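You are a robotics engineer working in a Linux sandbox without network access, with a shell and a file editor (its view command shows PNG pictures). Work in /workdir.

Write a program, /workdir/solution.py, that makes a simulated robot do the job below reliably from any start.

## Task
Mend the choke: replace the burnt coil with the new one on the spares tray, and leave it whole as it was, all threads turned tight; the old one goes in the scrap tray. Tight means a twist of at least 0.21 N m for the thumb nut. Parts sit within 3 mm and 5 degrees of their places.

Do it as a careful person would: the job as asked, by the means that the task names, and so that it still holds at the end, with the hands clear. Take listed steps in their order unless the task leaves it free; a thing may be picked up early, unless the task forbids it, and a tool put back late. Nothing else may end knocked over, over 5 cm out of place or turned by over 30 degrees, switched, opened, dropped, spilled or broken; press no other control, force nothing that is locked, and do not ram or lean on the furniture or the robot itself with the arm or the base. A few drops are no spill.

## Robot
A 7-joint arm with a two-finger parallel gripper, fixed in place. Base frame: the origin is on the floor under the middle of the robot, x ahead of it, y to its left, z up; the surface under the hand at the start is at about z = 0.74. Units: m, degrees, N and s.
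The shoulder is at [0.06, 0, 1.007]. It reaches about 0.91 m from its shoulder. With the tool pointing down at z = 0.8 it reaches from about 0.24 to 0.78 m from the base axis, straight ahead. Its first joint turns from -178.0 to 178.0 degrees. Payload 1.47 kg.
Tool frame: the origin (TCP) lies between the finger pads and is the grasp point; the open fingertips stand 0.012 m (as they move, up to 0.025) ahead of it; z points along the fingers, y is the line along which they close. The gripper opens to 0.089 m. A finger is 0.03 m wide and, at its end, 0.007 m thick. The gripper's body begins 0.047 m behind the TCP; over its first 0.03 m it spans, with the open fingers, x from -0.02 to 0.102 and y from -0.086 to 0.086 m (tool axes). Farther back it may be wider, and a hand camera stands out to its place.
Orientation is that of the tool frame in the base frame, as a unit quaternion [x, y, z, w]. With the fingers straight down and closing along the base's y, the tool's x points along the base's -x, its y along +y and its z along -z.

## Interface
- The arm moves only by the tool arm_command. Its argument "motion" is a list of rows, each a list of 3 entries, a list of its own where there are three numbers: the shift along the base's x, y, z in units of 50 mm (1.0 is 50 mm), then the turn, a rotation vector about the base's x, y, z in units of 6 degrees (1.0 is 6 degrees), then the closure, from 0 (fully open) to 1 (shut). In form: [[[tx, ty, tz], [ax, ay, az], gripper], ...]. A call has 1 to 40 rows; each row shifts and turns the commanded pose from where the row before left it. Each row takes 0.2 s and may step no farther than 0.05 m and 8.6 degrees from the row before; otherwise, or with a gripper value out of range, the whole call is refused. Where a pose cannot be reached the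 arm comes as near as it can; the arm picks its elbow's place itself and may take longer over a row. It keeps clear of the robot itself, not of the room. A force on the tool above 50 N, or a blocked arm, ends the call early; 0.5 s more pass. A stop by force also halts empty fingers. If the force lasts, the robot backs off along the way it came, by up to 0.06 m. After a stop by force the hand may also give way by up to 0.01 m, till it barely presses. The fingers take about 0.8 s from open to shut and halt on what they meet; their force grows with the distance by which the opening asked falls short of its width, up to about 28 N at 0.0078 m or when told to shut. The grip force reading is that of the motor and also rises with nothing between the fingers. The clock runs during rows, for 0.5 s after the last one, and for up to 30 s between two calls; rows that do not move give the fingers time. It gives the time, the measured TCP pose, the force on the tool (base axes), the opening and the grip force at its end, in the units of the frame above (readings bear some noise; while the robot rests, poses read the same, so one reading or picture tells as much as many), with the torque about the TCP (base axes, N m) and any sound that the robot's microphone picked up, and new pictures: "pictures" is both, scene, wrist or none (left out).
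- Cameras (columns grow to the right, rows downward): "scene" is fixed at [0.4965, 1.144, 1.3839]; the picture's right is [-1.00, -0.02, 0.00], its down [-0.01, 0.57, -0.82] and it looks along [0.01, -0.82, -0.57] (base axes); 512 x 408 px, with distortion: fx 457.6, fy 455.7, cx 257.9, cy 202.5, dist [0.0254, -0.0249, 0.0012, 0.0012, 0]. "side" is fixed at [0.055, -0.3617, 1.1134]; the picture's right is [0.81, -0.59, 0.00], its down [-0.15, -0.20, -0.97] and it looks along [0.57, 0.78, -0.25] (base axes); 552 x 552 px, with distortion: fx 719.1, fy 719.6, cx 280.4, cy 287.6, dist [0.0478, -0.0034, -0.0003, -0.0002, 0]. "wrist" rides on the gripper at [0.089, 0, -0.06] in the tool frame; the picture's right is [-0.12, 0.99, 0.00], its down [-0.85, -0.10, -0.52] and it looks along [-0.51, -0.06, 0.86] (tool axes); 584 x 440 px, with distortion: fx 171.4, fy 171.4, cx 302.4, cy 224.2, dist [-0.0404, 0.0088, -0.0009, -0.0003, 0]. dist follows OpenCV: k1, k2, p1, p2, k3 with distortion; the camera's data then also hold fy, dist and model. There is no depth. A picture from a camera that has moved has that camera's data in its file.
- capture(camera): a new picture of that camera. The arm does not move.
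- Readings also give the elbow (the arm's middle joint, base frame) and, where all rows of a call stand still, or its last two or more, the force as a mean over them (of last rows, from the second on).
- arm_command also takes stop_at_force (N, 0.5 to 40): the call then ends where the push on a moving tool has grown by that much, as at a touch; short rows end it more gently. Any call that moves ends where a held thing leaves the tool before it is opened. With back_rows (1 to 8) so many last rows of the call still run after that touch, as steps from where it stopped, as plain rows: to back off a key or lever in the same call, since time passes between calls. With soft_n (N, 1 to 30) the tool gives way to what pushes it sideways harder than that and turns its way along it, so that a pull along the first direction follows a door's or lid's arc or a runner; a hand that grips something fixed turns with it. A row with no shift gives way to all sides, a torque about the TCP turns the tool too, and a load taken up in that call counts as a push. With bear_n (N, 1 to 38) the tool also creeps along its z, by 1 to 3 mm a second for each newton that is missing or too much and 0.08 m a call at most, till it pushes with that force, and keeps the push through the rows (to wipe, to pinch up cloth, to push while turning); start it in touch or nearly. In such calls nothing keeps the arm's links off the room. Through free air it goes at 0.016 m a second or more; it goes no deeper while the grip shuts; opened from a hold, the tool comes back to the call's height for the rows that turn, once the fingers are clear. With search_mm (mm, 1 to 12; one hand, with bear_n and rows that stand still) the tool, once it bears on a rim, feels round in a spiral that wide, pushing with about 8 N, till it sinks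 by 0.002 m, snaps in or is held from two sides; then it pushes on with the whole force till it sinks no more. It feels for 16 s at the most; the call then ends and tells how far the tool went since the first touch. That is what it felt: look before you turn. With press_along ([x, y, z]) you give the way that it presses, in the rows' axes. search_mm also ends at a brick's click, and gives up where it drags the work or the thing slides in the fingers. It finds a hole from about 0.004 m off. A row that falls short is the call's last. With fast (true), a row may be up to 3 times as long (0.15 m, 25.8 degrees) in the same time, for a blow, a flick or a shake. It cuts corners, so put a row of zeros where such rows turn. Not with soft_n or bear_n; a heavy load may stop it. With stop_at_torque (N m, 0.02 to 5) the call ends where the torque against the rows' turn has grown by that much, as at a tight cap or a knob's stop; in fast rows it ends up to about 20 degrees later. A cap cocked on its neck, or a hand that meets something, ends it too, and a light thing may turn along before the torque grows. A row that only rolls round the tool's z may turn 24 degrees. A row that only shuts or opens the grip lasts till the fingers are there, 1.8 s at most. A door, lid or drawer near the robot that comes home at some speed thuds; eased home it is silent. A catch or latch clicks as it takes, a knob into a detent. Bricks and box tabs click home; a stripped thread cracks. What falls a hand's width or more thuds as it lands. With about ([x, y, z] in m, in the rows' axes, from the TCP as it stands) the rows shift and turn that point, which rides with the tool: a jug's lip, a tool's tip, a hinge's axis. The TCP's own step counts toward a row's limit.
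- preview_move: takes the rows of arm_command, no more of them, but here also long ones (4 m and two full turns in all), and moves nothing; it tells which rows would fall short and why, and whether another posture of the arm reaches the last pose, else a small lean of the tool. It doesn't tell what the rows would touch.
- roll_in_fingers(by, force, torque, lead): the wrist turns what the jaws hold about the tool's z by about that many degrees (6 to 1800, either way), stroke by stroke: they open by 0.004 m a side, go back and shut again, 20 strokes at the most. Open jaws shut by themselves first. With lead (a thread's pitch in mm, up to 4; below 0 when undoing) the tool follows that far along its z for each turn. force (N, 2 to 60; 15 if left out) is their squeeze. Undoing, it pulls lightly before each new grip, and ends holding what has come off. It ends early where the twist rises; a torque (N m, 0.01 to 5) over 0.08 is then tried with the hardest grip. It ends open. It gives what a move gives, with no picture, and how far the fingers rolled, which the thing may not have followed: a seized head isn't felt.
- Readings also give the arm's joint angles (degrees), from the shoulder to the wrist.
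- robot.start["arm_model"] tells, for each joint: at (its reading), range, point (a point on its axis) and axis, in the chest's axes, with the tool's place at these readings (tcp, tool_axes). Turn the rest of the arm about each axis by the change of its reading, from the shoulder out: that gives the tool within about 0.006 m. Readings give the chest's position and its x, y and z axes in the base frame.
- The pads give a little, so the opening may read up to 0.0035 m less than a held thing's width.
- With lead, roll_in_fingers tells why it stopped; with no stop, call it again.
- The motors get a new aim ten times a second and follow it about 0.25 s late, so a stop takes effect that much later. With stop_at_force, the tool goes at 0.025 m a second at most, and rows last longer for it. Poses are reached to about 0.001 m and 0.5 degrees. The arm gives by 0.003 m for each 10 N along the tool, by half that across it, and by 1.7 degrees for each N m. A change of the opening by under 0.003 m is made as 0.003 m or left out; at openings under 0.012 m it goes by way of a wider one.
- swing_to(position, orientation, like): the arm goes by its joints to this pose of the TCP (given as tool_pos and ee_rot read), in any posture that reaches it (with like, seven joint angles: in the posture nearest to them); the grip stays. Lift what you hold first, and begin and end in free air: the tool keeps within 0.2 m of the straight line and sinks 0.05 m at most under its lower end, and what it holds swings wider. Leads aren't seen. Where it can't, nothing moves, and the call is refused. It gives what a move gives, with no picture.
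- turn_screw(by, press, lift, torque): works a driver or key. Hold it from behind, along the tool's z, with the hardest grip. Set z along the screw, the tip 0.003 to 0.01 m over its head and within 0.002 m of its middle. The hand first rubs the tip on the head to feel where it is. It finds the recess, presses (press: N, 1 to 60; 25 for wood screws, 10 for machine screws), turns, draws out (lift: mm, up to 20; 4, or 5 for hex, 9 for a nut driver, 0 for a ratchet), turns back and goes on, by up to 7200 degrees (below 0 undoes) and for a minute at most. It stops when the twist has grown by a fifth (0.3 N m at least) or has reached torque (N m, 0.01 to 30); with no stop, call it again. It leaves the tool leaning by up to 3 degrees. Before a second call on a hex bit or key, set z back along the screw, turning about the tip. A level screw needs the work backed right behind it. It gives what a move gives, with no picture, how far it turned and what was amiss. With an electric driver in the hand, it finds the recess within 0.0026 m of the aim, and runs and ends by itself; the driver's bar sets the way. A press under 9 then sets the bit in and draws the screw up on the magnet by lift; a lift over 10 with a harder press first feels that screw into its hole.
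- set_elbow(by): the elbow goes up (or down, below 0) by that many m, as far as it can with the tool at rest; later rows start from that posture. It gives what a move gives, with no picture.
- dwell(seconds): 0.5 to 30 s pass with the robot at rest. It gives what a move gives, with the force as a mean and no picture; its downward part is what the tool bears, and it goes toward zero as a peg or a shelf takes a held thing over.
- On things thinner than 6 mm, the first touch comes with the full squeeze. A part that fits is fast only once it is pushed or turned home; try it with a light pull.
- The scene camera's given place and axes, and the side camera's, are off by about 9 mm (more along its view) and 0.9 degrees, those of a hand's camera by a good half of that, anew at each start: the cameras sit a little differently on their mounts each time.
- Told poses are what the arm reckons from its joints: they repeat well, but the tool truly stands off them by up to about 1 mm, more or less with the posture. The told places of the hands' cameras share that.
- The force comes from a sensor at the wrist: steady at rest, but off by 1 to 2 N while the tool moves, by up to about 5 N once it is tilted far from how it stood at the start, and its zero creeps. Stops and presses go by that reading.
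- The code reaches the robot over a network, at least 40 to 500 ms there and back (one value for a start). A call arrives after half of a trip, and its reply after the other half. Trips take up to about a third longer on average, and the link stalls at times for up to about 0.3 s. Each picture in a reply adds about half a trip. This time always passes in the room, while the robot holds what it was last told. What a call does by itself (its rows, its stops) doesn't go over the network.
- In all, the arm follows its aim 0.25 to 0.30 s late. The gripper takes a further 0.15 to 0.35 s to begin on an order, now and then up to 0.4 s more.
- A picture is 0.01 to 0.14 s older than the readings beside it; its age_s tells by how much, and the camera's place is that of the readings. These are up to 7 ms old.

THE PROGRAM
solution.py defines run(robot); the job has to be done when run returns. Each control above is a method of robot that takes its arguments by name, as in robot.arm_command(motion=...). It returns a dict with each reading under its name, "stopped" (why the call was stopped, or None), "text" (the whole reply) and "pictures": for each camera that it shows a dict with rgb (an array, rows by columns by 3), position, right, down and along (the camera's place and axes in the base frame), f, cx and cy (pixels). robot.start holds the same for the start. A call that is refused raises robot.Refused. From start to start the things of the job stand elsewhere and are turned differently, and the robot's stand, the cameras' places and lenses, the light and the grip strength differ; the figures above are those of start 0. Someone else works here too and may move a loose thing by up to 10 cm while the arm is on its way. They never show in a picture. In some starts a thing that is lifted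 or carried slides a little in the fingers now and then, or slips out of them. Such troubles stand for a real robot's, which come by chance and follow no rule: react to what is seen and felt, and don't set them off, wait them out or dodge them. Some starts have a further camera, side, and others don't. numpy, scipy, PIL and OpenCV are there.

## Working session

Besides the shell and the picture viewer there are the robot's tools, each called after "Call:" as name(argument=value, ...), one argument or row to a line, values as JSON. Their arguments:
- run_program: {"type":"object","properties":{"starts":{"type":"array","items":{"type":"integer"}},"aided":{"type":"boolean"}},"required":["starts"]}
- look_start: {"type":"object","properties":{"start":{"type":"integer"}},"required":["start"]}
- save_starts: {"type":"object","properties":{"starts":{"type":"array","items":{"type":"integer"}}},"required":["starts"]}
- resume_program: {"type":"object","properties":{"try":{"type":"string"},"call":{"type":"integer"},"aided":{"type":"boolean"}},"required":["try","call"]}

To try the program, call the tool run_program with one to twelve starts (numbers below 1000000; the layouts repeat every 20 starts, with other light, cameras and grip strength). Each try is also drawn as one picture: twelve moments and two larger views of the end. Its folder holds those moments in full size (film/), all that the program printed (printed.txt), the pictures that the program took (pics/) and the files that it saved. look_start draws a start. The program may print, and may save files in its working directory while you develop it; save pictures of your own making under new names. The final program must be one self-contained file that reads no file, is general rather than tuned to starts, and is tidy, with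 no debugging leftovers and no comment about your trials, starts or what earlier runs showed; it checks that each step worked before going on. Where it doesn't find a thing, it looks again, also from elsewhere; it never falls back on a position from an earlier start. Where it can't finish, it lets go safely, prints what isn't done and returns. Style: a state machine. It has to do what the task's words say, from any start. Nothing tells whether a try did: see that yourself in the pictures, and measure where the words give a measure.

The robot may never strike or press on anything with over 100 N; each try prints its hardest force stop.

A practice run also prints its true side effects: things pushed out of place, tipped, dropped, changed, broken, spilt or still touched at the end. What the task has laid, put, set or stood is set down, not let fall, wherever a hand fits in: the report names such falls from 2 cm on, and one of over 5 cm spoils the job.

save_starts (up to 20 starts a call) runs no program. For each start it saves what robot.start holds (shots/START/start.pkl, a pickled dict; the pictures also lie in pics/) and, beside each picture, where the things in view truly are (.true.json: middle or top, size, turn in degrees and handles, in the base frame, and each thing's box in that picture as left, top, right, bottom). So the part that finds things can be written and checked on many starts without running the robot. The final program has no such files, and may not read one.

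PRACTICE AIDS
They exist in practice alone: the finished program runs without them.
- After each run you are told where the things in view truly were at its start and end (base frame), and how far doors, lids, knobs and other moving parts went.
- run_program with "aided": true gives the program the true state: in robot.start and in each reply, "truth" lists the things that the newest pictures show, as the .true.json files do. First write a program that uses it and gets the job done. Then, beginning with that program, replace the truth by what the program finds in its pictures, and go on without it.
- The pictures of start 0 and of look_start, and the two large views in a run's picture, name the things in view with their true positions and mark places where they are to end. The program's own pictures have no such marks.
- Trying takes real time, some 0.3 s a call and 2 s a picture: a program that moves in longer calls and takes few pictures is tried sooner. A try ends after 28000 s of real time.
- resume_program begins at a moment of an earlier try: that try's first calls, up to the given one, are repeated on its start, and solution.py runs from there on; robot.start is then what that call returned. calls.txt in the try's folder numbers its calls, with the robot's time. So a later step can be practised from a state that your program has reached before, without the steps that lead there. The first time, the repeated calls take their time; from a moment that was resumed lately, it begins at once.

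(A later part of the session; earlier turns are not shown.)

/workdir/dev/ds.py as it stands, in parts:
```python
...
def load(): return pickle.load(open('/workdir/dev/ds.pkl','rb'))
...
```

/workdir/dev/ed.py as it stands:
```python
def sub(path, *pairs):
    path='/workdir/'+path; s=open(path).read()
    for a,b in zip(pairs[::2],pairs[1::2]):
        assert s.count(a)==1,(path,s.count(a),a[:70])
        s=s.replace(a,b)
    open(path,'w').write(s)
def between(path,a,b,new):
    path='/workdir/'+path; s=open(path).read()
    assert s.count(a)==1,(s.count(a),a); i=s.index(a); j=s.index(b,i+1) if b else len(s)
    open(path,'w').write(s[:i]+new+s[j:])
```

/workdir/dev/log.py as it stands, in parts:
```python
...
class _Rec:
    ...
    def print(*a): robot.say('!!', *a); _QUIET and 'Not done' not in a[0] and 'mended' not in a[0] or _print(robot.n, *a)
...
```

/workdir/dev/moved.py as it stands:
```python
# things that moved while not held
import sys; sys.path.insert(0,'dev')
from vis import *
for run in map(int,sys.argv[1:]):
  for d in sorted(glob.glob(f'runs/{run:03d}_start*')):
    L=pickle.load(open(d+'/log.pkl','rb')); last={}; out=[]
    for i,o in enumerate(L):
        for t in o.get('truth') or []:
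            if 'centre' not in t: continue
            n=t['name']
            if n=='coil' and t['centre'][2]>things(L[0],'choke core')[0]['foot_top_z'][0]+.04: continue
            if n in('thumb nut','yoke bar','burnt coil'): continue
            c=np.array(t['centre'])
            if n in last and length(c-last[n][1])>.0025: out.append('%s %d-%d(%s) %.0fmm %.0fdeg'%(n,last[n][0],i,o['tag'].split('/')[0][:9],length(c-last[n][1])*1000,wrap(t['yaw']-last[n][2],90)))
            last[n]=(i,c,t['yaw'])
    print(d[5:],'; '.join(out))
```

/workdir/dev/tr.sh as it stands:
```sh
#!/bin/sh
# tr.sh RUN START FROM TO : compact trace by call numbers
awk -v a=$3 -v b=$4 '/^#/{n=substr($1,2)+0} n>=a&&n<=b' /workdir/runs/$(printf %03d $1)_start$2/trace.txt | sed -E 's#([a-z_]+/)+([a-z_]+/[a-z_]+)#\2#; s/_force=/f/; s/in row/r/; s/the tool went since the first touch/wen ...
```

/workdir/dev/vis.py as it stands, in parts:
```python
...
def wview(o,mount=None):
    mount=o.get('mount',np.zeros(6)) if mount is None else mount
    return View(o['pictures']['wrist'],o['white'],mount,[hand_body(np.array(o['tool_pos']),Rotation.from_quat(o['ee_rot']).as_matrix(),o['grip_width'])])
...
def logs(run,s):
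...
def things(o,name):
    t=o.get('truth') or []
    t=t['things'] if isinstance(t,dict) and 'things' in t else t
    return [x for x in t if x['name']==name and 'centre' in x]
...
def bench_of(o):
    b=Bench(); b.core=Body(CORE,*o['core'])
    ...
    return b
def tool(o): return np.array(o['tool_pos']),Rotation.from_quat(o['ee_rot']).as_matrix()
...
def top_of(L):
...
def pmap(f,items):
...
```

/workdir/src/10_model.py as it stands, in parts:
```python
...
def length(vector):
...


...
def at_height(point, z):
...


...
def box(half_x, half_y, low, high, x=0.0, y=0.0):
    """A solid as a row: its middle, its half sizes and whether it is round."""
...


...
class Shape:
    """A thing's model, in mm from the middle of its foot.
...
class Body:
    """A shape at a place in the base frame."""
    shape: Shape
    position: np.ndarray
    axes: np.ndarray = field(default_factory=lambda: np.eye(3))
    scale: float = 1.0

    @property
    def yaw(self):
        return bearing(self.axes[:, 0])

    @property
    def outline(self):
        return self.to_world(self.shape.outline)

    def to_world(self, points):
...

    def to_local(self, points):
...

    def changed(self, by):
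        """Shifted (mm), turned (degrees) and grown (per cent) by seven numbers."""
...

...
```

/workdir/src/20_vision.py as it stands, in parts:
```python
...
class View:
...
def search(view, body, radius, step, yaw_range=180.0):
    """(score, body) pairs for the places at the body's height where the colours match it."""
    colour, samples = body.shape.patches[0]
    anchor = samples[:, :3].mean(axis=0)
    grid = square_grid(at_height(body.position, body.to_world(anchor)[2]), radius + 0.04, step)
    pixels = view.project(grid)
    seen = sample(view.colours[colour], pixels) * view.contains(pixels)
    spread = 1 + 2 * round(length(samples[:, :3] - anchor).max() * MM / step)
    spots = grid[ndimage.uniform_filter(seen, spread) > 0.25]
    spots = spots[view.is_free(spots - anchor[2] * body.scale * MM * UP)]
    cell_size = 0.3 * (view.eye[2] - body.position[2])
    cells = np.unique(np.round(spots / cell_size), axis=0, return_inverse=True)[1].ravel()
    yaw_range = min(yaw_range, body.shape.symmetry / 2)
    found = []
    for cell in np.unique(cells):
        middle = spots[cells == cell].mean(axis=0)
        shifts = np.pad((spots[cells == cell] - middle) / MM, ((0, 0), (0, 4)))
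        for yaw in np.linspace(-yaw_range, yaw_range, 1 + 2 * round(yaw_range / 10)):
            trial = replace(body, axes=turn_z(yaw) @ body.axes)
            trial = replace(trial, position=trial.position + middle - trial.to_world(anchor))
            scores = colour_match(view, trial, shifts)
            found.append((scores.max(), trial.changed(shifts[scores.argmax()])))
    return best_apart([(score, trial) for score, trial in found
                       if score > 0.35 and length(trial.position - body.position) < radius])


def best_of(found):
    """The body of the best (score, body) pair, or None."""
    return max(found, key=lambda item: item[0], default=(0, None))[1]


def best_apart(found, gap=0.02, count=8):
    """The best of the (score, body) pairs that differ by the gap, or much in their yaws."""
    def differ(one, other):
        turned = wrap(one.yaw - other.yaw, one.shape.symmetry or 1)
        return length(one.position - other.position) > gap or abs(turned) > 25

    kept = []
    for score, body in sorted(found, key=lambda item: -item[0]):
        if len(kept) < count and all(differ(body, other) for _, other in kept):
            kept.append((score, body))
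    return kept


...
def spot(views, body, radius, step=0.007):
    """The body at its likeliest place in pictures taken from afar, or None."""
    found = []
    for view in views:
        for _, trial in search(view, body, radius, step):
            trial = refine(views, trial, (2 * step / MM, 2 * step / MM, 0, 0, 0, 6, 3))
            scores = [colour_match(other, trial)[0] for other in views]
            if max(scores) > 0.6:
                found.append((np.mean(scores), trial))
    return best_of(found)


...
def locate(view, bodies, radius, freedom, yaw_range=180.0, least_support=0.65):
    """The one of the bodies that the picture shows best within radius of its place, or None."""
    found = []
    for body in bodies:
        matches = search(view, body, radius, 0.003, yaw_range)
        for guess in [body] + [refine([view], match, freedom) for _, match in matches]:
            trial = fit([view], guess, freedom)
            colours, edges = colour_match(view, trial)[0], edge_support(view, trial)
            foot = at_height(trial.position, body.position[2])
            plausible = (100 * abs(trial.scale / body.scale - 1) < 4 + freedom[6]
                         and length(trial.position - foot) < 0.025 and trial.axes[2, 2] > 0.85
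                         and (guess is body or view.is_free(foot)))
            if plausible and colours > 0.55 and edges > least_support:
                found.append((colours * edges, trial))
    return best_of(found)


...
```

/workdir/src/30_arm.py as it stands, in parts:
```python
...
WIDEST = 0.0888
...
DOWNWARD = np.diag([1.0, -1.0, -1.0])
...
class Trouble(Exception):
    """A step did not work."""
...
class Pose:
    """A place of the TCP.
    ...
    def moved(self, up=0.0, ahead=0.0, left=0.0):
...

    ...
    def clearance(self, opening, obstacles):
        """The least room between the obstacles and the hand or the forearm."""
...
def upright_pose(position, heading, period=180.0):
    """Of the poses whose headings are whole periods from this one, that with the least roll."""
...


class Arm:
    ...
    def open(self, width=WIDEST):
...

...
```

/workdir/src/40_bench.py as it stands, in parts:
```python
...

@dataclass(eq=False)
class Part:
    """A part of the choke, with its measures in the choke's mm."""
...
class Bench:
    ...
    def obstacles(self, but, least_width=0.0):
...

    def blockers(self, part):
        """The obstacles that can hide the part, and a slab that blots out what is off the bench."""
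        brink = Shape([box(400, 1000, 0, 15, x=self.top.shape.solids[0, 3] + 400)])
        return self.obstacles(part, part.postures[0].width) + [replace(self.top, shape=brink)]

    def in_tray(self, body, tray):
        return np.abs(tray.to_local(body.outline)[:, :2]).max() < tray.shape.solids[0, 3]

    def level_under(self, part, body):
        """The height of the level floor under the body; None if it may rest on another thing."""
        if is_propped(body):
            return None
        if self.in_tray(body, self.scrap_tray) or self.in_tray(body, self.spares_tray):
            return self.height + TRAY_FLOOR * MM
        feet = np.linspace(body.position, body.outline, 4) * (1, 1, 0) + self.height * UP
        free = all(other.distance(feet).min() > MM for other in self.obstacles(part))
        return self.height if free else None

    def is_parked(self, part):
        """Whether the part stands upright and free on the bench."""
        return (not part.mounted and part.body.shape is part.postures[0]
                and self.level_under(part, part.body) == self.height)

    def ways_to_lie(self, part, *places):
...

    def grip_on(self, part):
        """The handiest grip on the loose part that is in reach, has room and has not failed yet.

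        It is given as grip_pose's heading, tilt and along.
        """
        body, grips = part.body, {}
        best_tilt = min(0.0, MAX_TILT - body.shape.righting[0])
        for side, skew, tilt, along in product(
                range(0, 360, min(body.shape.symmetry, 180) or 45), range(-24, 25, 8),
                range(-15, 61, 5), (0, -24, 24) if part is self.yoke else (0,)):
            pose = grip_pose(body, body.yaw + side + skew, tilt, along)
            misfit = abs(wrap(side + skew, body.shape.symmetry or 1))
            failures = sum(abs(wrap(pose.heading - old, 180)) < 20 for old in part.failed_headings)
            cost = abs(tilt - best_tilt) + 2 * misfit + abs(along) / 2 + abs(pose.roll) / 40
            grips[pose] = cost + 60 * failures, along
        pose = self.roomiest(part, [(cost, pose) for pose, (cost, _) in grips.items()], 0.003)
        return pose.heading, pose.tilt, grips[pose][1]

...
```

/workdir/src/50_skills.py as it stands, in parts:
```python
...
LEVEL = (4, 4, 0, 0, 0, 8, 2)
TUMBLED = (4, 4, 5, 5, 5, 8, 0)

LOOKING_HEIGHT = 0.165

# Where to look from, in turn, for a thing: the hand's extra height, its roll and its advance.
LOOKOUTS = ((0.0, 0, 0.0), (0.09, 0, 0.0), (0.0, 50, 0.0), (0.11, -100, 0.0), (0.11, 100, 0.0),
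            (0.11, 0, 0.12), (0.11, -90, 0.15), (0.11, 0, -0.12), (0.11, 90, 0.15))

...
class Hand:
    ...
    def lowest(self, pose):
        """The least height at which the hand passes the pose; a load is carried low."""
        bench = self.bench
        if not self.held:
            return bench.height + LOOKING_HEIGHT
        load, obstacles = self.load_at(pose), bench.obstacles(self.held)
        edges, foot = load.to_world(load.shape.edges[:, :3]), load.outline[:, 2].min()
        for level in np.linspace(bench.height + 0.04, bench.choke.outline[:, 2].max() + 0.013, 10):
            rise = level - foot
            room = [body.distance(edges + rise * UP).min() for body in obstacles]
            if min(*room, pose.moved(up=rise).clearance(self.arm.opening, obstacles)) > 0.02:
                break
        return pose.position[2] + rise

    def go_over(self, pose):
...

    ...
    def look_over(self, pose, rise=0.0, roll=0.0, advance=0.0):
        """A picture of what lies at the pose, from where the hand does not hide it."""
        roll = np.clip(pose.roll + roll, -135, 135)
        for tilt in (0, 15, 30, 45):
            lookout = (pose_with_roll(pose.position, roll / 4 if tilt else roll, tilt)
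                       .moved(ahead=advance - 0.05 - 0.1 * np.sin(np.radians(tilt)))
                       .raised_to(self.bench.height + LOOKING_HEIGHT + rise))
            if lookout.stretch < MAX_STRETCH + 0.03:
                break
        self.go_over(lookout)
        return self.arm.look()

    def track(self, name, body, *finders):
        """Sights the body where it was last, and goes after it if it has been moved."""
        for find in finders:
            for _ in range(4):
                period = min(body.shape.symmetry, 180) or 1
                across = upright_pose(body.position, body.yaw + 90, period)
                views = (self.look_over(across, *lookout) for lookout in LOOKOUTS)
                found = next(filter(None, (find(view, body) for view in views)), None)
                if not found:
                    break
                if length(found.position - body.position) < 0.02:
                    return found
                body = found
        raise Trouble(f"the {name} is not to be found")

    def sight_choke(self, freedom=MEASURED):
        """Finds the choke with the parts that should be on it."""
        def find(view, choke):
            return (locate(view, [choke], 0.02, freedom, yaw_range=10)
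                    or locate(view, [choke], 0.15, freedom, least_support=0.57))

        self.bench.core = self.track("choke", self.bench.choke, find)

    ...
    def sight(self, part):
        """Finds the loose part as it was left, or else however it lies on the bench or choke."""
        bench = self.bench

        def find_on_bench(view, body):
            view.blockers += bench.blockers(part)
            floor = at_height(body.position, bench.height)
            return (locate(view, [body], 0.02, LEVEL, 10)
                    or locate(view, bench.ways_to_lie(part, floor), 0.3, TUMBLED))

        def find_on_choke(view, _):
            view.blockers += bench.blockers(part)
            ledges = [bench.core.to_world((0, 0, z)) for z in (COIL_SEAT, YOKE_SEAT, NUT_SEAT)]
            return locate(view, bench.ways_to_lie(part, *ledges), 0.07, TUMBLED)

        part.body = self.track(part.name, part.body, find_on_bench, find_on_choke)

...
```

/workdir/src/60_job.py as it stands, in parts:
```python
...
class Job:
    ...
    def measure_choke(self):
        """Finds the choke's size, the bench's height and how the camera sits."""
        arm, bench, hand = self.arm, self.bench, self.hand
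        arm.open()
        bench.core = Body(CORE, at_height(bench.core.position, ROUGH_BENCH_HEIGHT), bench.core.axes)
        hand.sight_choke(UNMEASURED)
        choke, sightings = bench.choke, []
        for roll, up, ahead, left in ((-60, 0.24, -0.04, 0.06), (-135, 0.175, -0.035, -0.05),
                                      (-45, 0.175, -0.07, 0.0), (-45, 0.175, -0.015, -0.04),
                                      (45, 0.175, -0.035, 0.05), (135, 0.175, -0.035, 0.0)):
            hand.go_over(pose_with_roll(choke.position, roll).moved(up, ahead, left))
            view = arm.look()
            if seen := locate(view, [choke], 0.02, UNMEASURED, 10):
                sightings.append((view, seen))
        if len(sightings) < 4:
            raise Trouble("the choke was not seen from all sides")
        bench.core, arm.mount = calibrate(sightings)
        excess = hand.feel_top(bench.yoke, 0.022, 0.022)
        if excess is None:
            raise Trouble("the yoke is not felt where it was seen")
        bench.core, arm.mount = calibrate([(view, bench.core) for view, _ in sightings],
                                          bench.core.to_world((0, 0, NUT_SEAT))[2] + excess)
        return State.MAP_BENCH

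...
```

Call:
run_program(
  starts=[52,53,54,55,56,57,58,59,60,61,63,67],
  aided=true,
)

```text
start 52: the program ran to its end; ended at 2044 s after 1155 calls; force stops 1, the hardest at 102 N; side effects: ck nut2 was dropped, not set down; ck yoke was dropped, not set down; picture: runs/028_start52/film.png
truly, at the start (base frame, m): choke core middle [0.319, 0.534, 0.8], turned -8.0 degrees; coil middle [0.285, 0.539, 0.798], turned -8.0 degrees; coil middle [0.118, 0.658, 0.773], turned 17.0 degrees; yoke bar middle [0.319, 0.534, 0.834], turned -8.0 degrees; thumb nut middle [0.285, 0.539, 0.85], turned -8.0 degrees; thumb nut middle [0.353, 0.529, 0.85], turned -8.0 degrees; burnt coil middle [0.353, 0.529, 0.798], turned -8.0 degrees; scrap tray top [0.393, 0.382, 0.749], turned 88.0 degrees; spares tray middle [0.101, 0.657, 0.751], turned -59.0 degrees; scrap tray middle [0.393, 0.382, 0.758], turned 88.0 degrees
truly, at the end (base frame, m): choke core middle [0.319, 0.534, 0.8], turned -8.0 degrees; coil middle [0.285, 0.538, 0.798], turned -8.0 degrees; coil middle [0.539, 0.591, 0.77], turned 146.0 degrees; yoke bar middle [0.362, 0.459, 0.762], turned 13.0 degrees; thumb nut middle [0.159, 0.513, 0.753], turned 160.0 degrees; thumb nut middle [-0.19, 0.105, 0.053], turned 55.0 degrees; burnt coil middle [0.36, 0.418, 0.772], turned 25.0 degrees; scrap tray top [0.366, 0.402, 0.749], turned 102.0 degrees; spares tray middle [0.101, 0.657, 0.751], turned -59.0 degrees; scrap tray middle [0.366, 0.402, 0.758], turned 102.0 degrees
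burnt#238:0/46s yoke#287:LOST/76s nut#354:0/84s coil#453:LOST/403s nut#692:LOST/150s nut#880:1/102s nut#962:0/39s nut#1010:2/156s nut#1127:0/37s

start 53: the program ran to its end; ended at 2036 s after 794 calls; force stops 0; side effects: ck burnt on the floor; ck burnt was dropped, not set down; picture: runs/028_start53/film.png
truly, at the start (base frame, m): choke core middle [0.536, 0.383, 0.801], turned -75.0 degrees; coil middle [0.527, 0.416, 0.799], turned -75.0 degrees; coil middle [0.442, 0.748, 0.774], turned 128.0 degrees; yoke bar middle [0.536, 0.383, 0.835], turned -75.0 degrees; thumb nut middle [0.527, 0.416, 0.851], turned -75.0 degrees; thumb nut middle [0.545, 0.351, 0.851], turned -75.0 degrees; burnt coil middle [0.545, 0.35, 0.799], turned -75.0 degrees; scrap tray top [0.623, 0.12, 0.752], turned -85.0 degrees
truly, at the end (base frame, m): choke core middle [0.536, 0.383, 0.801], turned -75.0 degrees; coil middle [0.527, 0.416, 0.799], turned -75.0 degrees; coil middle [0.442, 0.748, 0.774], turned 128.0 degrees; yoke bar middle [0.636, 0.295, 0.756], turned -117.0 degrees; thumb nut middle [0.456, 0.525, 0.755], turned 150.0 degrees; thumb nut middle [0.619, 0.276, 0.772], turned -108.0 degrees; burnt coil middle [-0.155, 0.329, 0.031], turned -45.0 degrees; scrap tray top [0.623, 0.12, 0.752], turned -85.0 degrees; leaflet middle [0.832, 0.317, 0.889], turned -97.0 degrees; scrap tray middle [0.623, 0.12, 0.762], turned -85.0 degrees
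burnt#242:LOST/1002s yoke#525:0/97s nut#596:0/71s nut#663:LOST/107s yoke#732:LOST/125s

start 54: the program ran to its end; ended at 2001 s after 911 calls; force stops 0; side effects: none; picture: runs/028_start54/film.png
truly, at the start (base frame, m): choke core middle [0.521, 0.433, 0.804], turned -154.0 degrees; coil middle [0.514, 0.647, 0.776], turned -178.0 degrees; coil middle [0.49, 0.418, 0.802], turned -154.0 degrees; yoke bar middle [0.521, 0.433, 0.839], turned -154.0 degrees; thumb nut middle [0.553, 0.449, 0.855], turned -154.0 degrees; thumb nut middle [0.49, 0.418, 0.855], turned -154.0 degrees; burnt coil middle [0.553, 0.449, 0.802], turned -154.0 degrees; scrap tray top [0.5, 0.129, 0.752], turned -109.0 degrees; scrap tray middle [0.5, 0.129, 0.762], turned -109.0 degrees
truly, at the end (base frame, m): choke core middle [0.521, 0.433, 0.804], turned -154.0 degrees; coil middle [0.403, 0.293, 0.772], turned 130.0 degrees; coil middle [0.49, 0.418, 0.802], turned -154.0 degrees; yoke bar middle [0.382, 0.514, 0.757], turned -122.0 degrees; thumb nut middle [0.52, 0.293, 0.756], turned -112.0 degrees; thumb nut middle [0.602, 0.313, 0.756], turned 175.0 degrees; burnt coil middle [0.506, 0.126, 0.776], turned 160.0 degrees; scrap tray top [0.5, 0.129, 0.752], turned -109.0 degrees; spares tray middle [0.506, 0.641, 0.753], turned -82.0 degrees
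burnt#236:0/54s yoke#286:0/131s nut#364:0/49s nut#409:0/50s coil#480:0/47s yoke#526:0/114s nut#595:0/117s nut#674:0/101s coil#731:0/262s yoke#861:0/116s

start 55: the program ran to its end; ended at 1932 s after 1110 calls; force stops 0; side effects: none; picture: runs/028_start55/film.png
truly, at the start (base frame, m): choke core middle [0.355, 0.432, 0.808], turned -114.0 degrees; coil middle [0.444, 0.768, 0.778], turned 51.0 degrees; coil middle [0.341, 0.398, 0.805], turned -114.0 degrees; yoke bar middle [0.355, 0.432, 0.844], turned -114.0 degrees; thumb nut middle [0.37, 0.465, 0.861], turned -114.0 degrees; thumb nut middle [0.341, 0.399, 0.861], turned -114.0 degrees; burnt coil middle [0.37, 0.465, 0.805], turned -114.0 degrees; scrap tray top [0.435, 0.16, 0.754], turned -98.0 degrees; scrap tray middle [0.435, 0.16, 0.764], turned -98.0 degrees; leaflet middle [0.719, 0.374, 0.886], turned -82.0 degrees
truly, at the end (base frame, m): choke core middle [0.357, 0.432, 0.808], turned -115.0 degrees; coil middle [0.259, 0.427, 0.776], turned -19.0 degrees; coil middle [0.342, 0.399, 0.805], turned -115.0 degrees; yoke bar middle [0.517, 0.431, 0.759], turned -97.0 degrees; thumb nut middle [0.456, 0.313, 0.757], turned 139.0 degrees; thumb nut middle [0.329, 0.454, 0.772], turned 9.0 degrees; burnt coil middle [0.43, 0.157, 0.78], turned -5.0 degrees; scrap tray top [0.434, 0.157, 0.754], turned -97.0 degrees; scrap tray middle [0.434, 0.157, 0.764], turned -97.0 degrees; leaflet middle [0.721, 0.374, 0.886], turned -82.0 degrees
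burnt#237:0/76s yoke#294:0/89s nut#363:0/103s nut#443:1/131s coil#574:0/75s yoke#640:0/47s nut#743:0/43s nut#788:LOST/84s nut#853:1/170s coil#968:LOST/28s yoke#1012:0/88s nut#1082:0/40s

start 56: the program ran to its end; ended at 2089 s after 1164 calls; force stops 0; side effects: ck nut1 on the floor; picture: runs/028_start56/film.png
truly, at the start (base frame, m): choke core middle [0.548, 0.413, 0.797], turned -151.0 degrees; coil middle [0.543, 0.649, 0.768], turned 22.0 degrees; coil middle [0.516, 0.396, 0.794], turned -151.0 degrees; yoke bar middle [0.548, 0.413, 0.833], turned -151.0 degrees; thumb nut middle [0.58, 0.431, 0.85], turned -151.0 degrees; thumb nut middle [0.517, 0.396, 0.85], turned -151.0 degrees; burnt coil middle [0.58, 0.431, 0.794], turned -151.0 degrees; scrap tray top [0.614, 0.042, 0.743], turned -98.0 degrees; scrap tray middle [0.614, 0.042, 0.754], turned -98.0 degrees
truly, at the end (base frame, m): choke core middle [0.548, 0.413, 0.797], turned -151.0 degrees; coil middle [0.446, 0.272, 0.764], turned 108.0 degrees; coil middle [0.517, 0.396, 0.794], turned -151.0 degrees; yoke bar middle [0.468, 0.513, 0.748], turned -168.0 degrees; thumb nut middle [0.35, 0.063, 0.007], turned 2.0 degrees; thumb nut middle [0.57, 0.213, 0.747], turned 50.0 degrees; burnt coil middle [0.622, 0.042, 0.769], turned -7.0 degrees; scrap tray top [0.614, 0.042, 0.743], turned -98.0 degrees; scrap tray middle [0.614, 0.042, 0.754], turned -98.0 degrees; leaflet middle [0.782, 0.374, 0.876], turned -88.0 degrees
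burnt#224:1/92s yoke#290:0/92s nut#359:0/84s nut#427:0/92s coil#544:0/142s yoke#633:0/47s nut#676:0/89s nut#761:1/83s coil#832:0/40s yoke#879:0/97s nut#975:0/40s nut#1081:1/134s

start 57: the program ran to its end; ended at 2006 s after 1044 calls; force stops 0; side effects: none; picture: runs/028_start57/film.png
truly, at the start (base frame, m): choke core middle [0.507, 0.315, 0.801], turned -55.0 degrees; coil middle [0.583, 0.651, 0.774], turned -165.0 degrees; coil middle [0.527, 0.287, 0.799], turned -55.0 degrees; yoke bar middle [0.507, 0.315, 0.836], turned -55.0 degrees; thumb nut middle [0.487, 0.343, 0.852], turned -55.0 degrees; thumb nut middle [0.526, 0.288, 0.852], turned -55.0 degrees; burnt coil middle [0.487, 0.343, 0.799], turned -55.0 degrees; scrap tray top [0.482, 0.082, 0.751], turned -89.0 degrees
truly, at the end (base frame, m): choke core middle [0.506, 0.315, 0.801], turned -55.0 degrees; coil middle [0.587, 0.396, 0.77], turned 51.0 degrees; coil middle [0.526, 0.288, 0.799], turned -55.0 degrees; yoke bar middle [0.648, 0.195, 0.756], turned -164.0 degrees; thumb nut middle [0.467, 0.495, 0.754], turned 153.0 degrees; thumb nut middle [0.407, 0.235, 0.754], turned -169.0 degrees; burnt coil middle [0.482, 0.083, 0.774], turned 90.0 degrees; scrap tray top [0.482, 0.082, 0.751], turned -89.0 degrees; spares tray middle [0.585, 0.632, 0.752], turned -111.0 degrees; leaflet middle [0.819, 0.487, 0.88], turned -97.0 degrees; scrap tray middle [0.482, 0.082, 0.762], turned -89.0 degrees
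burnt#236:0/50s yoke#284:0/54s nut#329:0/151s nut#432:0/98s coil#536:0/99s yoke#609:0/104s nut#677:0/98s nut#745:0/114s coil#828:0/42s yoke#873:0/107s nut#944:0/48s nut#991:0/88s

start 58: the program ran to its end; ended at 1811 s after 1039 calls; force stops 0; side effects: none; picture: runs/028_start58/film.png
truly, at the start (base frame, m): choke core middle [0.479, 0.483, 0.794], turned -52.0 degrees; coil middle [0.489, 0.68, 0.765], turned 114.0 degrees; coil middle [0.501, 0.454, 0.792], turned -52.0 degrees; yoke bar middle [0.479, 0.483, 0.831], turned -52.0 degrees; thumb nut middle [0.457, 0.512, 0.848], turned -52.0 degrees; thumb nut middle [0.501, 0.454, 0.848], turned -52.0 degrees; burnt coil middle [0.457, 0.512, 0.792], turned -52.0 degrees; scrap tray top [0.406, 0.28, 0.741], turned 105.0 degrees; scrap tray middle [0.406, 0.28, 0.751], turned 105.0 degrees
truly, at the end (base frame, m): choke core middle [0.48, 0.482, 0.794], turned -52.0 degrees; coil middle [0.714, 0.603, 0.762], turned -175.0 degrees; coil middle [0.502, 0.454, 0.792], turned -52.0 degrees; yoke bar middle [0.36, 0.582, 0.746], turned -121.0 degrees; thumb nut middle [0.451, 0.436, 0.748], turned 131.0 degrees; thumb nut middle [0.36, 0.442, 0.744], turned -51.0 degrees; burnt coil middle [0.401, 0.276, 0.765], turned -75.0 degrees; scrap tray top [0.401, 0.274, 0.741], turned 106.0 degrees; scrap tray middle [0.401, 0.274, 0.751], turned 106.0 degrees; spares tray middle [0.503, 0.7, 0.742], turned -81.0 degrees
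burnt#210:0/44s yoke#259:0/45s nut#300:0/94s nut#375:0/90s coil#475:0/90s yoke#547:0/44s nut#591:0/40s nut#637:0/87s coil#712:LOST/48s yoke#764:1/133s nut#915:1/36s nut#988:0/77s

start 59: the program ran to its end; ended at 2102 s after 987 calls; force stops 0; side effects: none; picture: runs/028_start59/film.png
truly, at the start (base frame, m): choke core middle [0.286, 0.513, 0.8], turned -43.0 degrees; coil middle [0.26, 0.537, 0.797], turned -43.0 degrees; coil middle [0.02, 0.688, 0.771], turned 6.0 degrees; yoke bar middle [0.286, 0.513, 0.835], turned -43.0 degrees; thumb nut middle [0.26, 0.537, 0.852], turned -43.0 degrees; thumb nut middle [0.312, 0.489, 0.852], turned -43.0 degrees; burnt coil middle [0.313, 0.489, 0.797], turned -43.0 degrees; scrap tray top [0.558, 0.194, 0.747], turned -40.0 degrees; scrap tray middle [0.558, 0.194, 0.756], turned -40.0 degrees
truly, at the end (base frame, m): choke core middle [0.287, 0.514, 0.8], turned -43.0 degrees; coil middle [0.261, 0.538, 0.797], turned -43.0 degrees; coil middle [0.106, 0.514, 0.767], turned 177.0 degrees; yoke bar middle [0.348, 0.334, 0.752], turned 51.0 degrees; thumb nut middle [0.206, 0.414, 0.75], turned 8.0 degrees; thumb nut middle [0.449, 0.414, 0.75], turned 33.0 degrees; burnt coil middle [0.558, 0.192, 0.772], turned -133.0 degrees; scrap tray top [0.558, 0.194, 0.747], turned -40.0 degrees; leaflet middle [0.575, 0.556, 0.879], turned -52.0 degrees; scrap tray middle [0.558, 0.194, 0.756], turned -40.0 degrees
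burnt#237:2/220s yoke#332:1/98s nut#395:0/88s nut#489:1/159s coil#613:1/139s yoke#702:0/53s nut#746:0/91s nut#817:0/47s coil#862:0/106s yoke#936:0/110s

start 60: the program ran to its end; ended at 2081 s after 1136 calls; force stops 0; side effects: none; picture: runs/028_start60/film.png
truly, at the start (base frame, m): choke core middle [0.608, 0.352, 0.799], turned -33.0 degrees; coil middle [0.577, 0.372, 0.797], turned -33.0 degrees; coil middle [0.493, 0.652, 0.77], turned 68.0 degrees; yoke bar middle [0.608, 0.352, 0.836], turned -33.0 degrees; thumb nut middle [0.577, 0.372, 0.854], turned -33.0 degrees; thumb nut middle [0.639, 0.332, 0.854], turned -33.0 degrees; burnt coil middle [0.639, 0.331, 0.797], turned -33.0 degrees; scrap tray top [0.566, 0.101, 0.744], turned -90.0 degrees; scrap tray middle [0.566, 0.101, 0.753], turned -90.0 degrees
truly, at the end (base frame, m): 
burnt#210:0/45s yoke#259:1/133s nut#343:1/217s nut#486:0/89s coil#581:1/67s yoke#645:0/51s nut#689:0/106s nut#767:0/95s coil#843:0/95s yoke#917:0/110s nut#1111:LOST/34s

start 61: the program ran to its end; ended at 2220 s after 945 calls; force stops 0; side effects: ck scrap was pushed out of place; picture: runs/028_start61/film.png
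truly, at the start (base frame, m): choke core middle [0.453, 0.541, 0.793], turned -156.0 degrees; coil middle [0.417, 0.762, 0.763], turned 136.0 degrees; coil middle [0.419, 0.526, 0.791], turned -156.0 degrees; yoke bar middle [0.454, 0.541, 0.83], turned -156.0 degrees; thumb nut middle [0.488, 0.557, 0.848], turned -156.0 degrees; thumb nut middle [0.419, 0.526, 0.848], turned -156.0 degrees; burnt coil middle [0.488, 0.557, 0.791], turned -156.0 degrees; scrap tray top [0.359, 0.345, 0.737], turned -165.0 degrees; scrap tray middle [0.359, 0.345, 0.747], turned -165.0 degrees
truly, at the end (base frame, m): choke core middle [0.453, 0.545, 0.793], turned -158.0 degrees; coil middle [0.418, 0.782, 0.763], turned 122.0 degrees; coil middle [0.419, 0.531, 0.79], turned -158.0 degrees; yoke bar middle [0.432, 0.385, 0.743], turned -134.0 degrees; thumb nut middle [0.533, 0.425, 0.741], turned -18.0 degrees; thumb nut middle [0.435, 0.744, 0.746], turned 64.0 degrees; burnt coil middle [0.32, 0.291, 0.764], turned -144.0 degrees; scrap tray top [0.331, 0.293, 0.737], turned -144.0 degrees; leaflet middle [0.675, 0.299, 0.87], turned -98.0 degrees; scrap tray middle [0.331, 0.293, 0.747], turned -144.0 degrees; spares tray middle [0.421, 0.801, 0.738], turned -106.0 degrees
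burnt#210:0/67s yoke#259:0/112s nut#342:2/336s nut#570:LOST/367s yoke#749:0/128s nut#867:0/161s

start 63: the program ran to its end; ended at 2074 s after 1016 calls; force stops 0; side effects: ck burnt was dropped, not set down; ck yoke was dropped, not set down; picture: runs/028_start63/film.png
truly, at the start (base frame, m): choke core middle [0.657, -0.031, 0.796], turned -111.0 degrees; coil middle [0.67, 0.001, 0.794], turned -111.0 degrees; coil middle [0.872, 0.109, 0.769], turned -133.0 degrees; yoke bar middle [0.657, -0.031, 0.83], turned -111.0 degrees; thumb nut middle [0.67, 0.0, 0.846], turned -111.0 degrees; thumb nut middle [0.645, -0.063, 0.846], turned -111.0 degrees; burnt coil middle [0.645, -0.063, 0.794], turned -111.0 degrees; scrap tray top [0.35, -0.369, 0.746], turned -130.0 degrees
truly, at the end (base frame, m): 
burnt#209:0/53s yoke#258:0/55s nut#304:0/94s nut#395:2/135s coil#521:0/42s yoke#585:LOST/384s coil#737:0/97s nut#812:1/149s nut#914:0/98s coil#987:0/42s

start 67: the program ran to its end; ended at 2193 s after 1089 calls; force stops 0; side effects: ck burnt on the floor; ck nut1 is still touched; ck burnt was dropped, not set down; ck coil2 was dropped, not set down; ck nut2 was dropped, not set down; picture: runs/028_start67/film.png
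truly, at the start (base frame, m): choke core middle [0.335, -0.414, 0.791], turned -126.0 degrees; coil middle [0.687, -0.376, 0.761], turned 126.0 degrees; coil middle [0.313, -0.445, 0.789], turned -126.0 degrees; yoke bar middle [0.335, -0.414, 0.829], turned -126.0 degrees; thumb nut middle [0.357, -0.384, 0.846], turned -126.0 degrees; thumb nut middle [0.313, -0.445, 0.846], turned -126.0 degrees; burnt coil middle [0.357, -0.384, 0.789], turned -126.0 degrees; scrap tray top [0.067, -0.435, 0.735], turned 170.0 degrees; leaflet middle [0.362, -0.626, 0.866], turned -169.0 degrees; spares tray middle [0.696, -0.358, 0.736], turned -124.0 degrees
truly, at the end (base frame, m): choke core middle [0.335, -0.414, 0.791], turned -126.0 degrees; coil middle [0.335, -0.254, 0.757], turned -139.0 degrees; coil middle [0.313, -0.445, 0.789], turned -126.0 degrees; yoke bar middle [0.514, -0.348, 0.741], turned -77.0 degrees; thumb nut middle [-0.003, -0.116, 0.154], turned -166.0 degrees; thumb nut middle [0.214, -0.335, 0.74], turned -75.0 degrees; burnt coil middle [0.183, -0.397, 0.017], turned 176.0 degrees; scrap tray top [0.067, -0.435, 0.735], turned 170.0 degrees; scrap tray middle [0.067, -0.435, 0.744], turned 170.0 degrees; leaflet middle [0.361, -0.7, 0.866], turned 166.0 degrees
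burnt#238:LOST/656s yoke#452:0/90s nut#523:0/74s nut#657:2/44s coil#726:0/78s yoke#795:0/48s nut#872:0/92s nut#943:3/240s
```

```bash
cd /workdir; n=$(grep "passed its limit\|blocked" runs/028_start52/trace.txt | head -1 | cut -d' ' -f1 | tr -d '#'); dev/tr.sh 28 52 $((n-3)) $n 150;  python3 dev/ev.py 28 52 $((n-22)) $n 12; dev/tr.sh 28 53 237 241 130; python3 dev/ev.py 28 53 242 300 6; dev/tr.sh 28 67 233 237 130; python3 dev/ev.py 28 67 238 300 8
```

```text
#1028 PICTURE 241 look_over/look
    locate NUT[1] r.02 NONE .1s
    locate NUT[0] r.3 [-.1776  .9788  .7404] yaw 4.3 sc .982 moved [-83.8 174.5  -4.4] col .81 edge .68 4.2s
#1029 t1866.9 travel/follow 2  p[-.0994,.729,.9599] h85.2 t15.0,.0 j22 F[-.3,-.5,-.3] M.0 w.0358 g0 
#1030 t1868.4 travel/swing 0  p[-.1397,.8283,.9532] h104.7 t44.2,-.1 j-2 F[10.3,-31.4,-3.7] M.67 w.0384 g1 
#1031 t1869.3 travel/follow 2  p[-.1396,.8305,.9513] h105.5 t44.8,-.4 j-3 F[.6,-2.9,-.3] M-.1 w.0381 g0 r 2: the force on the tool passed its limit at
!! EX: the arm was stopped on its way (stopped r 2: the force on the tool passed its limit at 102 N (the readings are from after the stop); the comman
[52] !!DROPPED thumb nut | #1016 N1 r.3 -49,523,749 y50 .74/.81 | #1018 N1 r.3 -139,605,742 y45 .76/.69 | #1026 N1 r.3 -94,804,746 y128 .76/.68 | #1028 N0 r.3 -178,979,740 y4 .81/.68 | !!nded pose is now measured one)
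#237 t468.9 _exercise/_drop 4  p[.4767,.405,.9117] h86.0 t24.6,9.2 j-19 F[-.2,.8,-3.0] M-.04 w.0479 g28 
#238 t470.6 _drop/open 1  p[.477,.4053,.9124] h86.0 t24.6,9.2 j-19 F[-.3,1.0,-1.3] M-.05 w.0683 g0  heard=thud
#239 t472.0 _exercise/_drop 4  p[.4773,.4051,.9221] h88.2 t.2,.2 j-22 F[.4,.0,-.5] M.02 w.0683 g0  heard=thud
#240 t473.2 release/open 1  p[.4772,.4054,.9221] h88.2 t.2,.2 j-22 F[.4,-.1,-.5] M.02 w.0577 g0 
#241 t474.8 release/move 5  p[.4769,.4048,.9625] h88.2 t.2,.2 j-23 F[.3,.0,-.5] M.01 w.0577 g0 
[53] !!DROPPED burnt coil | #248 B0 r.3 515,391,739 y14 .71/.67 | #264 B0 r.3 539,376,757 y11 .71/.67 | #290 B0 r.07 525,393,779 y12 .66/.67 | #298 B0 r.07 531,357,768 y10 .73/.73
#233 t458.5 _exercise/_drop 4  p[.3557,-.3277,.9288] h-37.9 t-21.7,13.6 j4 F[-.2,-.9,-4.9] M-.07 w.0537 g27 
#234 t459.7 _drop/open 1  p[.3558,-.3278,.929] h-37.9 t-21.7,13.6 j4 F[-.0,-.8,-2.0] M-.07 w.074 g0  heard=thud
#235 t461.2 _exercise/_drop 4  p[.3552,-.3278,.9394] h-40.3 t.3,.2 j-7 F[-.2,.1,-.4] M.0 w.074 g0  heard=thud
#236 t462.9 release/open 1  p[.3552,-.328,.9394] h-40.5 t.3,.2 j-7 F[.0,-.1,-.2] M.0 w.0621 g0 
#237 t464.5 release/move 5  p[.3551,-.3268,.9792] h-40.3 t.3,.2 j-7 F[.3,-.2,.1] M-.02 w.0621 g0 
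[67] !!DROPPED burnt coil | #262 B0 r.07 368,-379,847 y-36 .65/.69 | #276 B0 r.07 334,-423,766 y-48 .55/.68 | #286 B0 r.07 316,-443,818 y-36 .67/.72
```

```bash
cd /workdir && python3 dev/ev.py 28 55 968 1000 5; python3 dev/ev.py 28 60 1111 1140 5; python3 dev/ev.py 28 63 585 700 6; python3 dev/ev.py 28 52 287 340 9; python3 dev/moved.py 28 | sed -E 's/(coil|choke core) [^;]*;? ?//g; s/\(_exercise\)//g' | cut -c1-230 | grep -E "[0-9][0-9]mm"; cd dev; python3 t12.py 28
```

```text
[55] !!DROPPED new coil | #972 G1 r.3 260,428,752 y71 1.00/.87 | #974 G1 r.02 260,427,752 y71 .97/.99 | !!s no room for hand at new coil | #980 G1 r.02 260,427,752 y71 .96/.99
[60] !!DROPPED thumb nut | #1115 N2 r.3 564,320,737 y-5 .99/.85 | #1117 N2 r.02 562,321,737 y-3 .98/.91 | #1121 N2 r.015 565,322,742 y-5 .97/.88 | #1122 approach 562,302,776 h107 t33 l18 F[0.6,-0.4,0.1]
[63] !!DROPPED yoke | #595 Y1 r.3 759,-98,745 y49 .80/.75 | #597 Y1 r.3 757,-104,739 y47 .69/.66 | #603 near-NONE | #607 Y1 r.02 756,-105,739 y47 .75/.66 | #613 Y1 r.015 747,-106,735 y47 .83/.88
[52] !!DROPPED yoke | #291 Y1 r.3 391,687,751 y-38 .85/.70 | #293 Y1 r.02 398,695,751 y-39 .81/.68 | #298 Y1 r.015 392,691,751 y-39 .85/.82 | !! hand did not get to its place | #305 Y1 r.02 394,694,751 y-39 .82/.67 | #311 Y1 r.015 392,692,746 y-39 .74/.78 | #312 approach 400,675,816 h117 t40 F[-0.9,-0.7,0.3] | !! hand did not get to its place
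028_start52 leaflet 41-42 5mm -1deg; leaflet 46-47 6mm -1deg; leaflet 66-67 37mm 4deg; scrap tray 171-172 4mm -2deg; scrap tray 177-199 35mm 17deg; carton 239-241 480mm -1deg; carton 241-241 480mm 1deg
028_start58 scrap tray 22-23 4mm 2deg; scrap tray 97-146 4mm 0deg; leaflet 97-146 29mm -7deg; spares tray 97-146 12mm -1deg
028_start61 scrap tray 22-23 60mm 21deg; spares tray 32-43 24mm -16deg; 
028_start63 leaflet 100-101 18mm -4deg; leaflet 148-149 3mm 1deg; 
028_start67 leaflet 116-161 13mm -3deg; leaflet 205-206 9mm -8deg; leaflet 210-211 56mm -14deg
53 242 burnt floor
53 663 nut unseen
58 712 coil unseen
60 1111 nut unseen
67 238 burnt floor
67 943 nut floor
```

View /workdir/view/a.png

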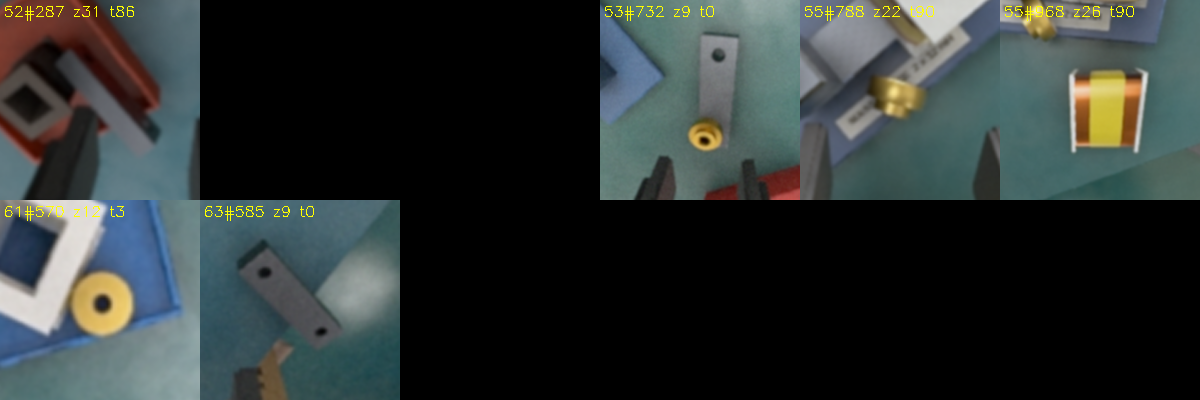

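```bash
cd /workdir/dev && cat > t17.py <<'E'
"""scores of true and false sightings"""
from vis import *
import re,collections
S=collections.defaultdict(list)
N={'NUT':'thumb nut','YOKE':'yoke bar','GOOD_COIL':'coil','BURNT_COIL':'burnt coil'}
for d in [d for r in sys.argv[1:] for d in glob.glob(f'/workdir/runs/{int(r):03d}_start*')]:
    L=pickle.load(open(d+'/log.pkl','rb'))
    for l in open(d+'/trace.txt'):
        if m:=re.match(r'#\d+ PICTURE (\d+)',l): o=L[int(m[1])]
        m=re.match(r'\s+locate (\w+)\[(\d)\] r(\S+) \[(.*?)\] .*col (\S+) edge (\S+)',l)
        if not m or m[3]=='0.015': continue
        p=np.array(m[4].split(),float); ok=any(length(np.array(t['centre'])[:2]-p[:2])<.025 for t in things(o,N[m[1]]))
        S[m[1][0]+m[2],m[3]=='0.07',ok].append(float(m[5])*float(m[6]))
for k in sorted({k[:2] for k in S}):
    f=lambda v,q:f'{len(v):4d} '+' '.join('%.2f'%x for x in np.percentile(v,q)) if v else '-'
    print(k[0],'ledge' if k[1] else 'bench','true',f(S[k+(True,)],(0,2,10,25,50)),'| false',f(S[k+(False,)],(50,75,90,100)))
E
python3 t17.py 22 23 27 28
```

```text
B0 bench true  133 0.58 0.68 0.81 0.82 0.84 | false   15 0.48 0.49 0.72 0.81
B0 ledge true - | false   20 0.49 0.51 0.54 0.59
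B1 bench true   54 0.48 0.63 0.66 0.70 0.79 | false    7 0.68 0.73 0.82 0.93
G0 bench true  225 0.42 0.65 0.73 0.79 0.83 | false   42 0.82 0.86 0.87 0.88
G0 ledge true    3 0.45 0.46 0.51 0.60 0.75 | false   15 0.50 0.55 0.56 0.57
G1 bench true   55 0.61 0.62 0.70 0.81 0.87 | false   12 0.91 0.92 0.93 0.94
N0 bench true  732 0.42 0.77 0.96 1.00 1.00 | false  174 1.00 1.00 1.00 1.00
N0 ledge true - | false    1 0.60 0.60 0.60 0.60
N1 bench true  103 0.41 0.42 0.59 0.66 0.85 | false   60 0.60 0.69 0.92 0.99
N1 ledge true - | false   30 0.60 0.64 0.69 0.72
N2 bench true   42 0.54 0.57 0.68 0.82 0.89 | false   27 0.91 0.92 0.93 0.98
Y0 bench true  300 0.51 0.73 0.83 0.90 0.95 | false   55 0.93 0.98 0.99 0.99
Y0 ledge true - | false    5 0.53 0.53 0.54 0.54
Y1 bench true   49 0.42 0.42 0.44 0.46 0.64 | false   13 0.59 0.64 0.80 0.98
Y1 ledge true - | false    7 0.55 0.61 0.66 0.71
```

```bash
cd /workdir/dev && python3 - <<'E'
from ed import *
sub('src/10_model.py',
'''    """A shape at a place in the base frame."""
''','''    """A shape at a place in the base frame; score tells how well a picture bore that out."""
''',
'''    scale: float = 1.0
''','''    scale: float = 1.0
    score: float = 0.0
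''')
sub('src/20_vision.py',
'''    """(score, body) pairs for the places at the body's height where the colours match it."""
''','''    """The body at those places of its own height where the picture's colours match it."""
''',
'''            found.append((scores.max(), trial.changed(shifts[scores.argmax()])))
    return best_apart([(score, trial) for score, trial in found
                       if score > 0.35 and length(trial.position - body.position) < radius])
''','''            found.append(replace(trial.changed(shifts[scores.argmax()]), score=scores.max()))
    return best_apart([trial for trial in found
                       if trial.score > 0.35 and length(trial.position - body.position) < radius])
''',
'''    """The body of the best (score, body) pair, or None."""
    return max(found, key=lambda item: item[0], default=(0, None))[1]
''','''    """The body with the best score, or None if there is none."""
    return max(filter(None, found), key=lambda body: body.score, default=None)
''',
'''The best of the (score, body) pairs that differ''','''The best of the bodies that differ''',
'''    for score, body in sorted(found, key=lambda item: -item[0]):
        if len(kept) < count and all(differ(body, other) for _, other in kept):
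            kept.append((score, body))
''','''    for body in sorted(found, key=lambda body: -body.score):
        if len(kept) < count and all(differ(body, other) for other in kept):
            kept.append(body)
''',
'''        for _, trial in search(view, body, radius, step):
''','''        for trial in search(view, body, radius, step):
''',
'''found.append((np.mean(scores), trial))''','''found.append(replace(trial, score=np.mean(scores)))''',
'''for _, match in matches]''','''for match in matches]''',
'''found.append((colours * edges, trial))''','''found.append(replace(trial, score=colours * edges))''')
sub('src/40_bench.py',
'''@dataclass(eq=False)
class Part:''','''LOOKING_HEIGHT = 0.165


@dataclass(eq=False)
class Part:''',
'''        for side, skew, tilt, along in product(
                range(0, 360, min(body.shape.symmetry, 180) or 45), range(-24, 25, 8),
                range(-15, 61, 5), (0, -24, 24) if part is self.yoke else (0,)):
''','''        sides = range(0, 360, part.postures[0].symmetry or body.shape.symmetry // 2 or 45)
        for side, skew, tilt, along in product(sides, range(-24, 25, 8), range(-15, 61, 5),
                                               (0, -24, 24) if part is self.yoke else (0,)):
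''')
between('src/40_bench.py','    def blockers(self, part):','    def in_tray','''    def blockers(self, part):
        """The obstacles that can hide the part, and slabs that blot out what is off the bench."""
        half_x, half_y = self.top.shape.solids[0, 3:5]
        slabs = Shape([box(400, 1000, 0, 15, x=side * (half_x + 400)) for side in (-1, 1)]
                      + [box(1000, 400, 0, 15, y=side * (half_y + 480)) for side in (-1, 1)])
        return self.obstacles(part, part.postures[0].width) + [replace(self.top, shape=slabs)]

    def confined(self, pose):
        """The pose, shifted so that it is neither beside nor behind the known stretch of bench."""
        if not self.top:
            return pose
        half = self.top.shape.solids[0, 3:6]
        inside = np.clip(self.top.to_local(pose.position), -half, half * (np.inf, 1, 1))
        return replace(pose, position=self.top.to_world(inside))

    def passing_height(self, pose):
        """The height at which the empty hand passes the pose, over the choke and the leaflet."""
        pose = replace(pose, position=at_height(pose.position, self.height + LOOKING_HEIGHT))
        while self.leaflet and pose.clearance(WIDEST, [self.leaflet]) < 0.01:
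            pose = pose.moved(up=0.02)
        return pose.position[2]

''')
sub('src/50_skills.py',
'''LOOKING_HEIGHT = 0.165
''','''SURE = 0.66  # the score from which the sighting of a loose part needs no second opinion
''',
'''            return bench.height + LOOKING_HEIGHT
''','''            return bench.passing_height(pose)
''',
'''        self.go_over(lookout)
''','''        self.go_over(self.bench.confined(lookout))
''',
'''            floor = at_height(body.position, bench.height)
            return (locate(view, [body], 0.02, LEVEL, 10)
                    or locate(view, bench.ways_to_lie(part, floor), 0.3, TUMBLED))
''','''            unmoved = locate(view, [body], 0.02, LEVEL, yaw_range=10)
            if unmoved and unmoved.score > SURE:
                return unmoved
            tumbled = bench.ways_to_lie(part, at_height(body.position, bench.height))
            return best_of([unmoved, locate(view, tumbled, 0.3, TUMBLED)])
''',
'''find_on_bench, find_on_choke)''','''find_on_bench, find_on_choke, sure=SURE)''')
between('src/50_skills.py','    def track(self','    def sight_choke','''    def look_round(self, body, find, sure):
        """The best sighting from the lookouts round the body, or the first one that is sure."""
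        across = upright_pose(body.position, body.yaw + 90, min(body.shape.symmetry, 180) or 1)
        best = None
        for lookout in LOOKOUTS:
            best = best_of([best, find(self.look_over(across, *lookout), body)])
            if best and best.score > sure:
                break
        return best

    def track(self, name, body, *finders, sure=0.0):
        """Sights the body where it was last, and goes after it if it has been moved."""
        for find in finders:
            last = body
            for _ in range(4):
                found = self.look_round(last, find, sure)
                if not found:
                    break
                if length(found.position - last.position) < 0.02:
                    return found
                last = found
        raise Trouble(f"the {name} is not to be found")

''')
sub('src/60_job.py','UNMEASURED, 10)','UNMEASURED, yaw_range=10)')
E
cd ..; awk 'length>100 {print FILENAME":"FNR":"$0}' src/*.py; dev/mk.sh final
cd dev; cat > t18.py <<'E'
"""is the known stretch of bench wide enough for the looks of normal runs?"""
from vis import *
import re
def one(d):
    run,s=map(int,re.findall(r'\d+',d.split('/')[-1])); L=logs(run,s); top=top_of(L); shift=rise=0; out=0
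    for o in L:
        if 'look_over' in o['tag'] and o['others'][2] is not None:
            b=bench_of(o); b.top=top; p,R=tool(o); h,l,t=Rotation.from_matrix(R@DOWNWARD).as_euler('ZXY',degrees=True); P=Pose(p,h,-t,l)
            shift=max(shift,length(b.confined(P).position-p)); rise=max(rise,b.passing_height(P)-b.height-.165)
    o=[o for o in L if 'sight/track' in o['tag']][-1]; b=bench_of(o); b.top=top; part=b.nuts[1]; v=wview(o); v.blockers+=b.blockers(part)
    f=locate(v,b.ways_to_lie(part,part.body.position),.3,TUMBLED); b.grip_on(part); b.grip_on(b.burnt)
    return f'{s}:{shift*1000:.0f}/{rise*1000:.0f}/{f.score if f else 0:.1f}'
print(*pmap(one,[d for r in sys.argv[1:] for d in glob.glob(f'/workdir/runs/{int(r):03d}_start*')]))
E
python3 t18.py 20 23
```

```text
1669 solution.py
35:0/0/1.0 37:0/0/1.0 20:0/0/1.0 21:0/0/1.0 38:0/0/1.0 39:0/0/1.0 47:0/0/1.0 49:0/0/1.0 46:0/0/1.0 41:0/0/1.0 45:0/0/1.0 40:0/0/1.0 51:0/0/1.0 44:0/0/1.0 50:0/0/1.0 48:0/0/1.0 42:0/0/1.0 43:0/0/1.0
```

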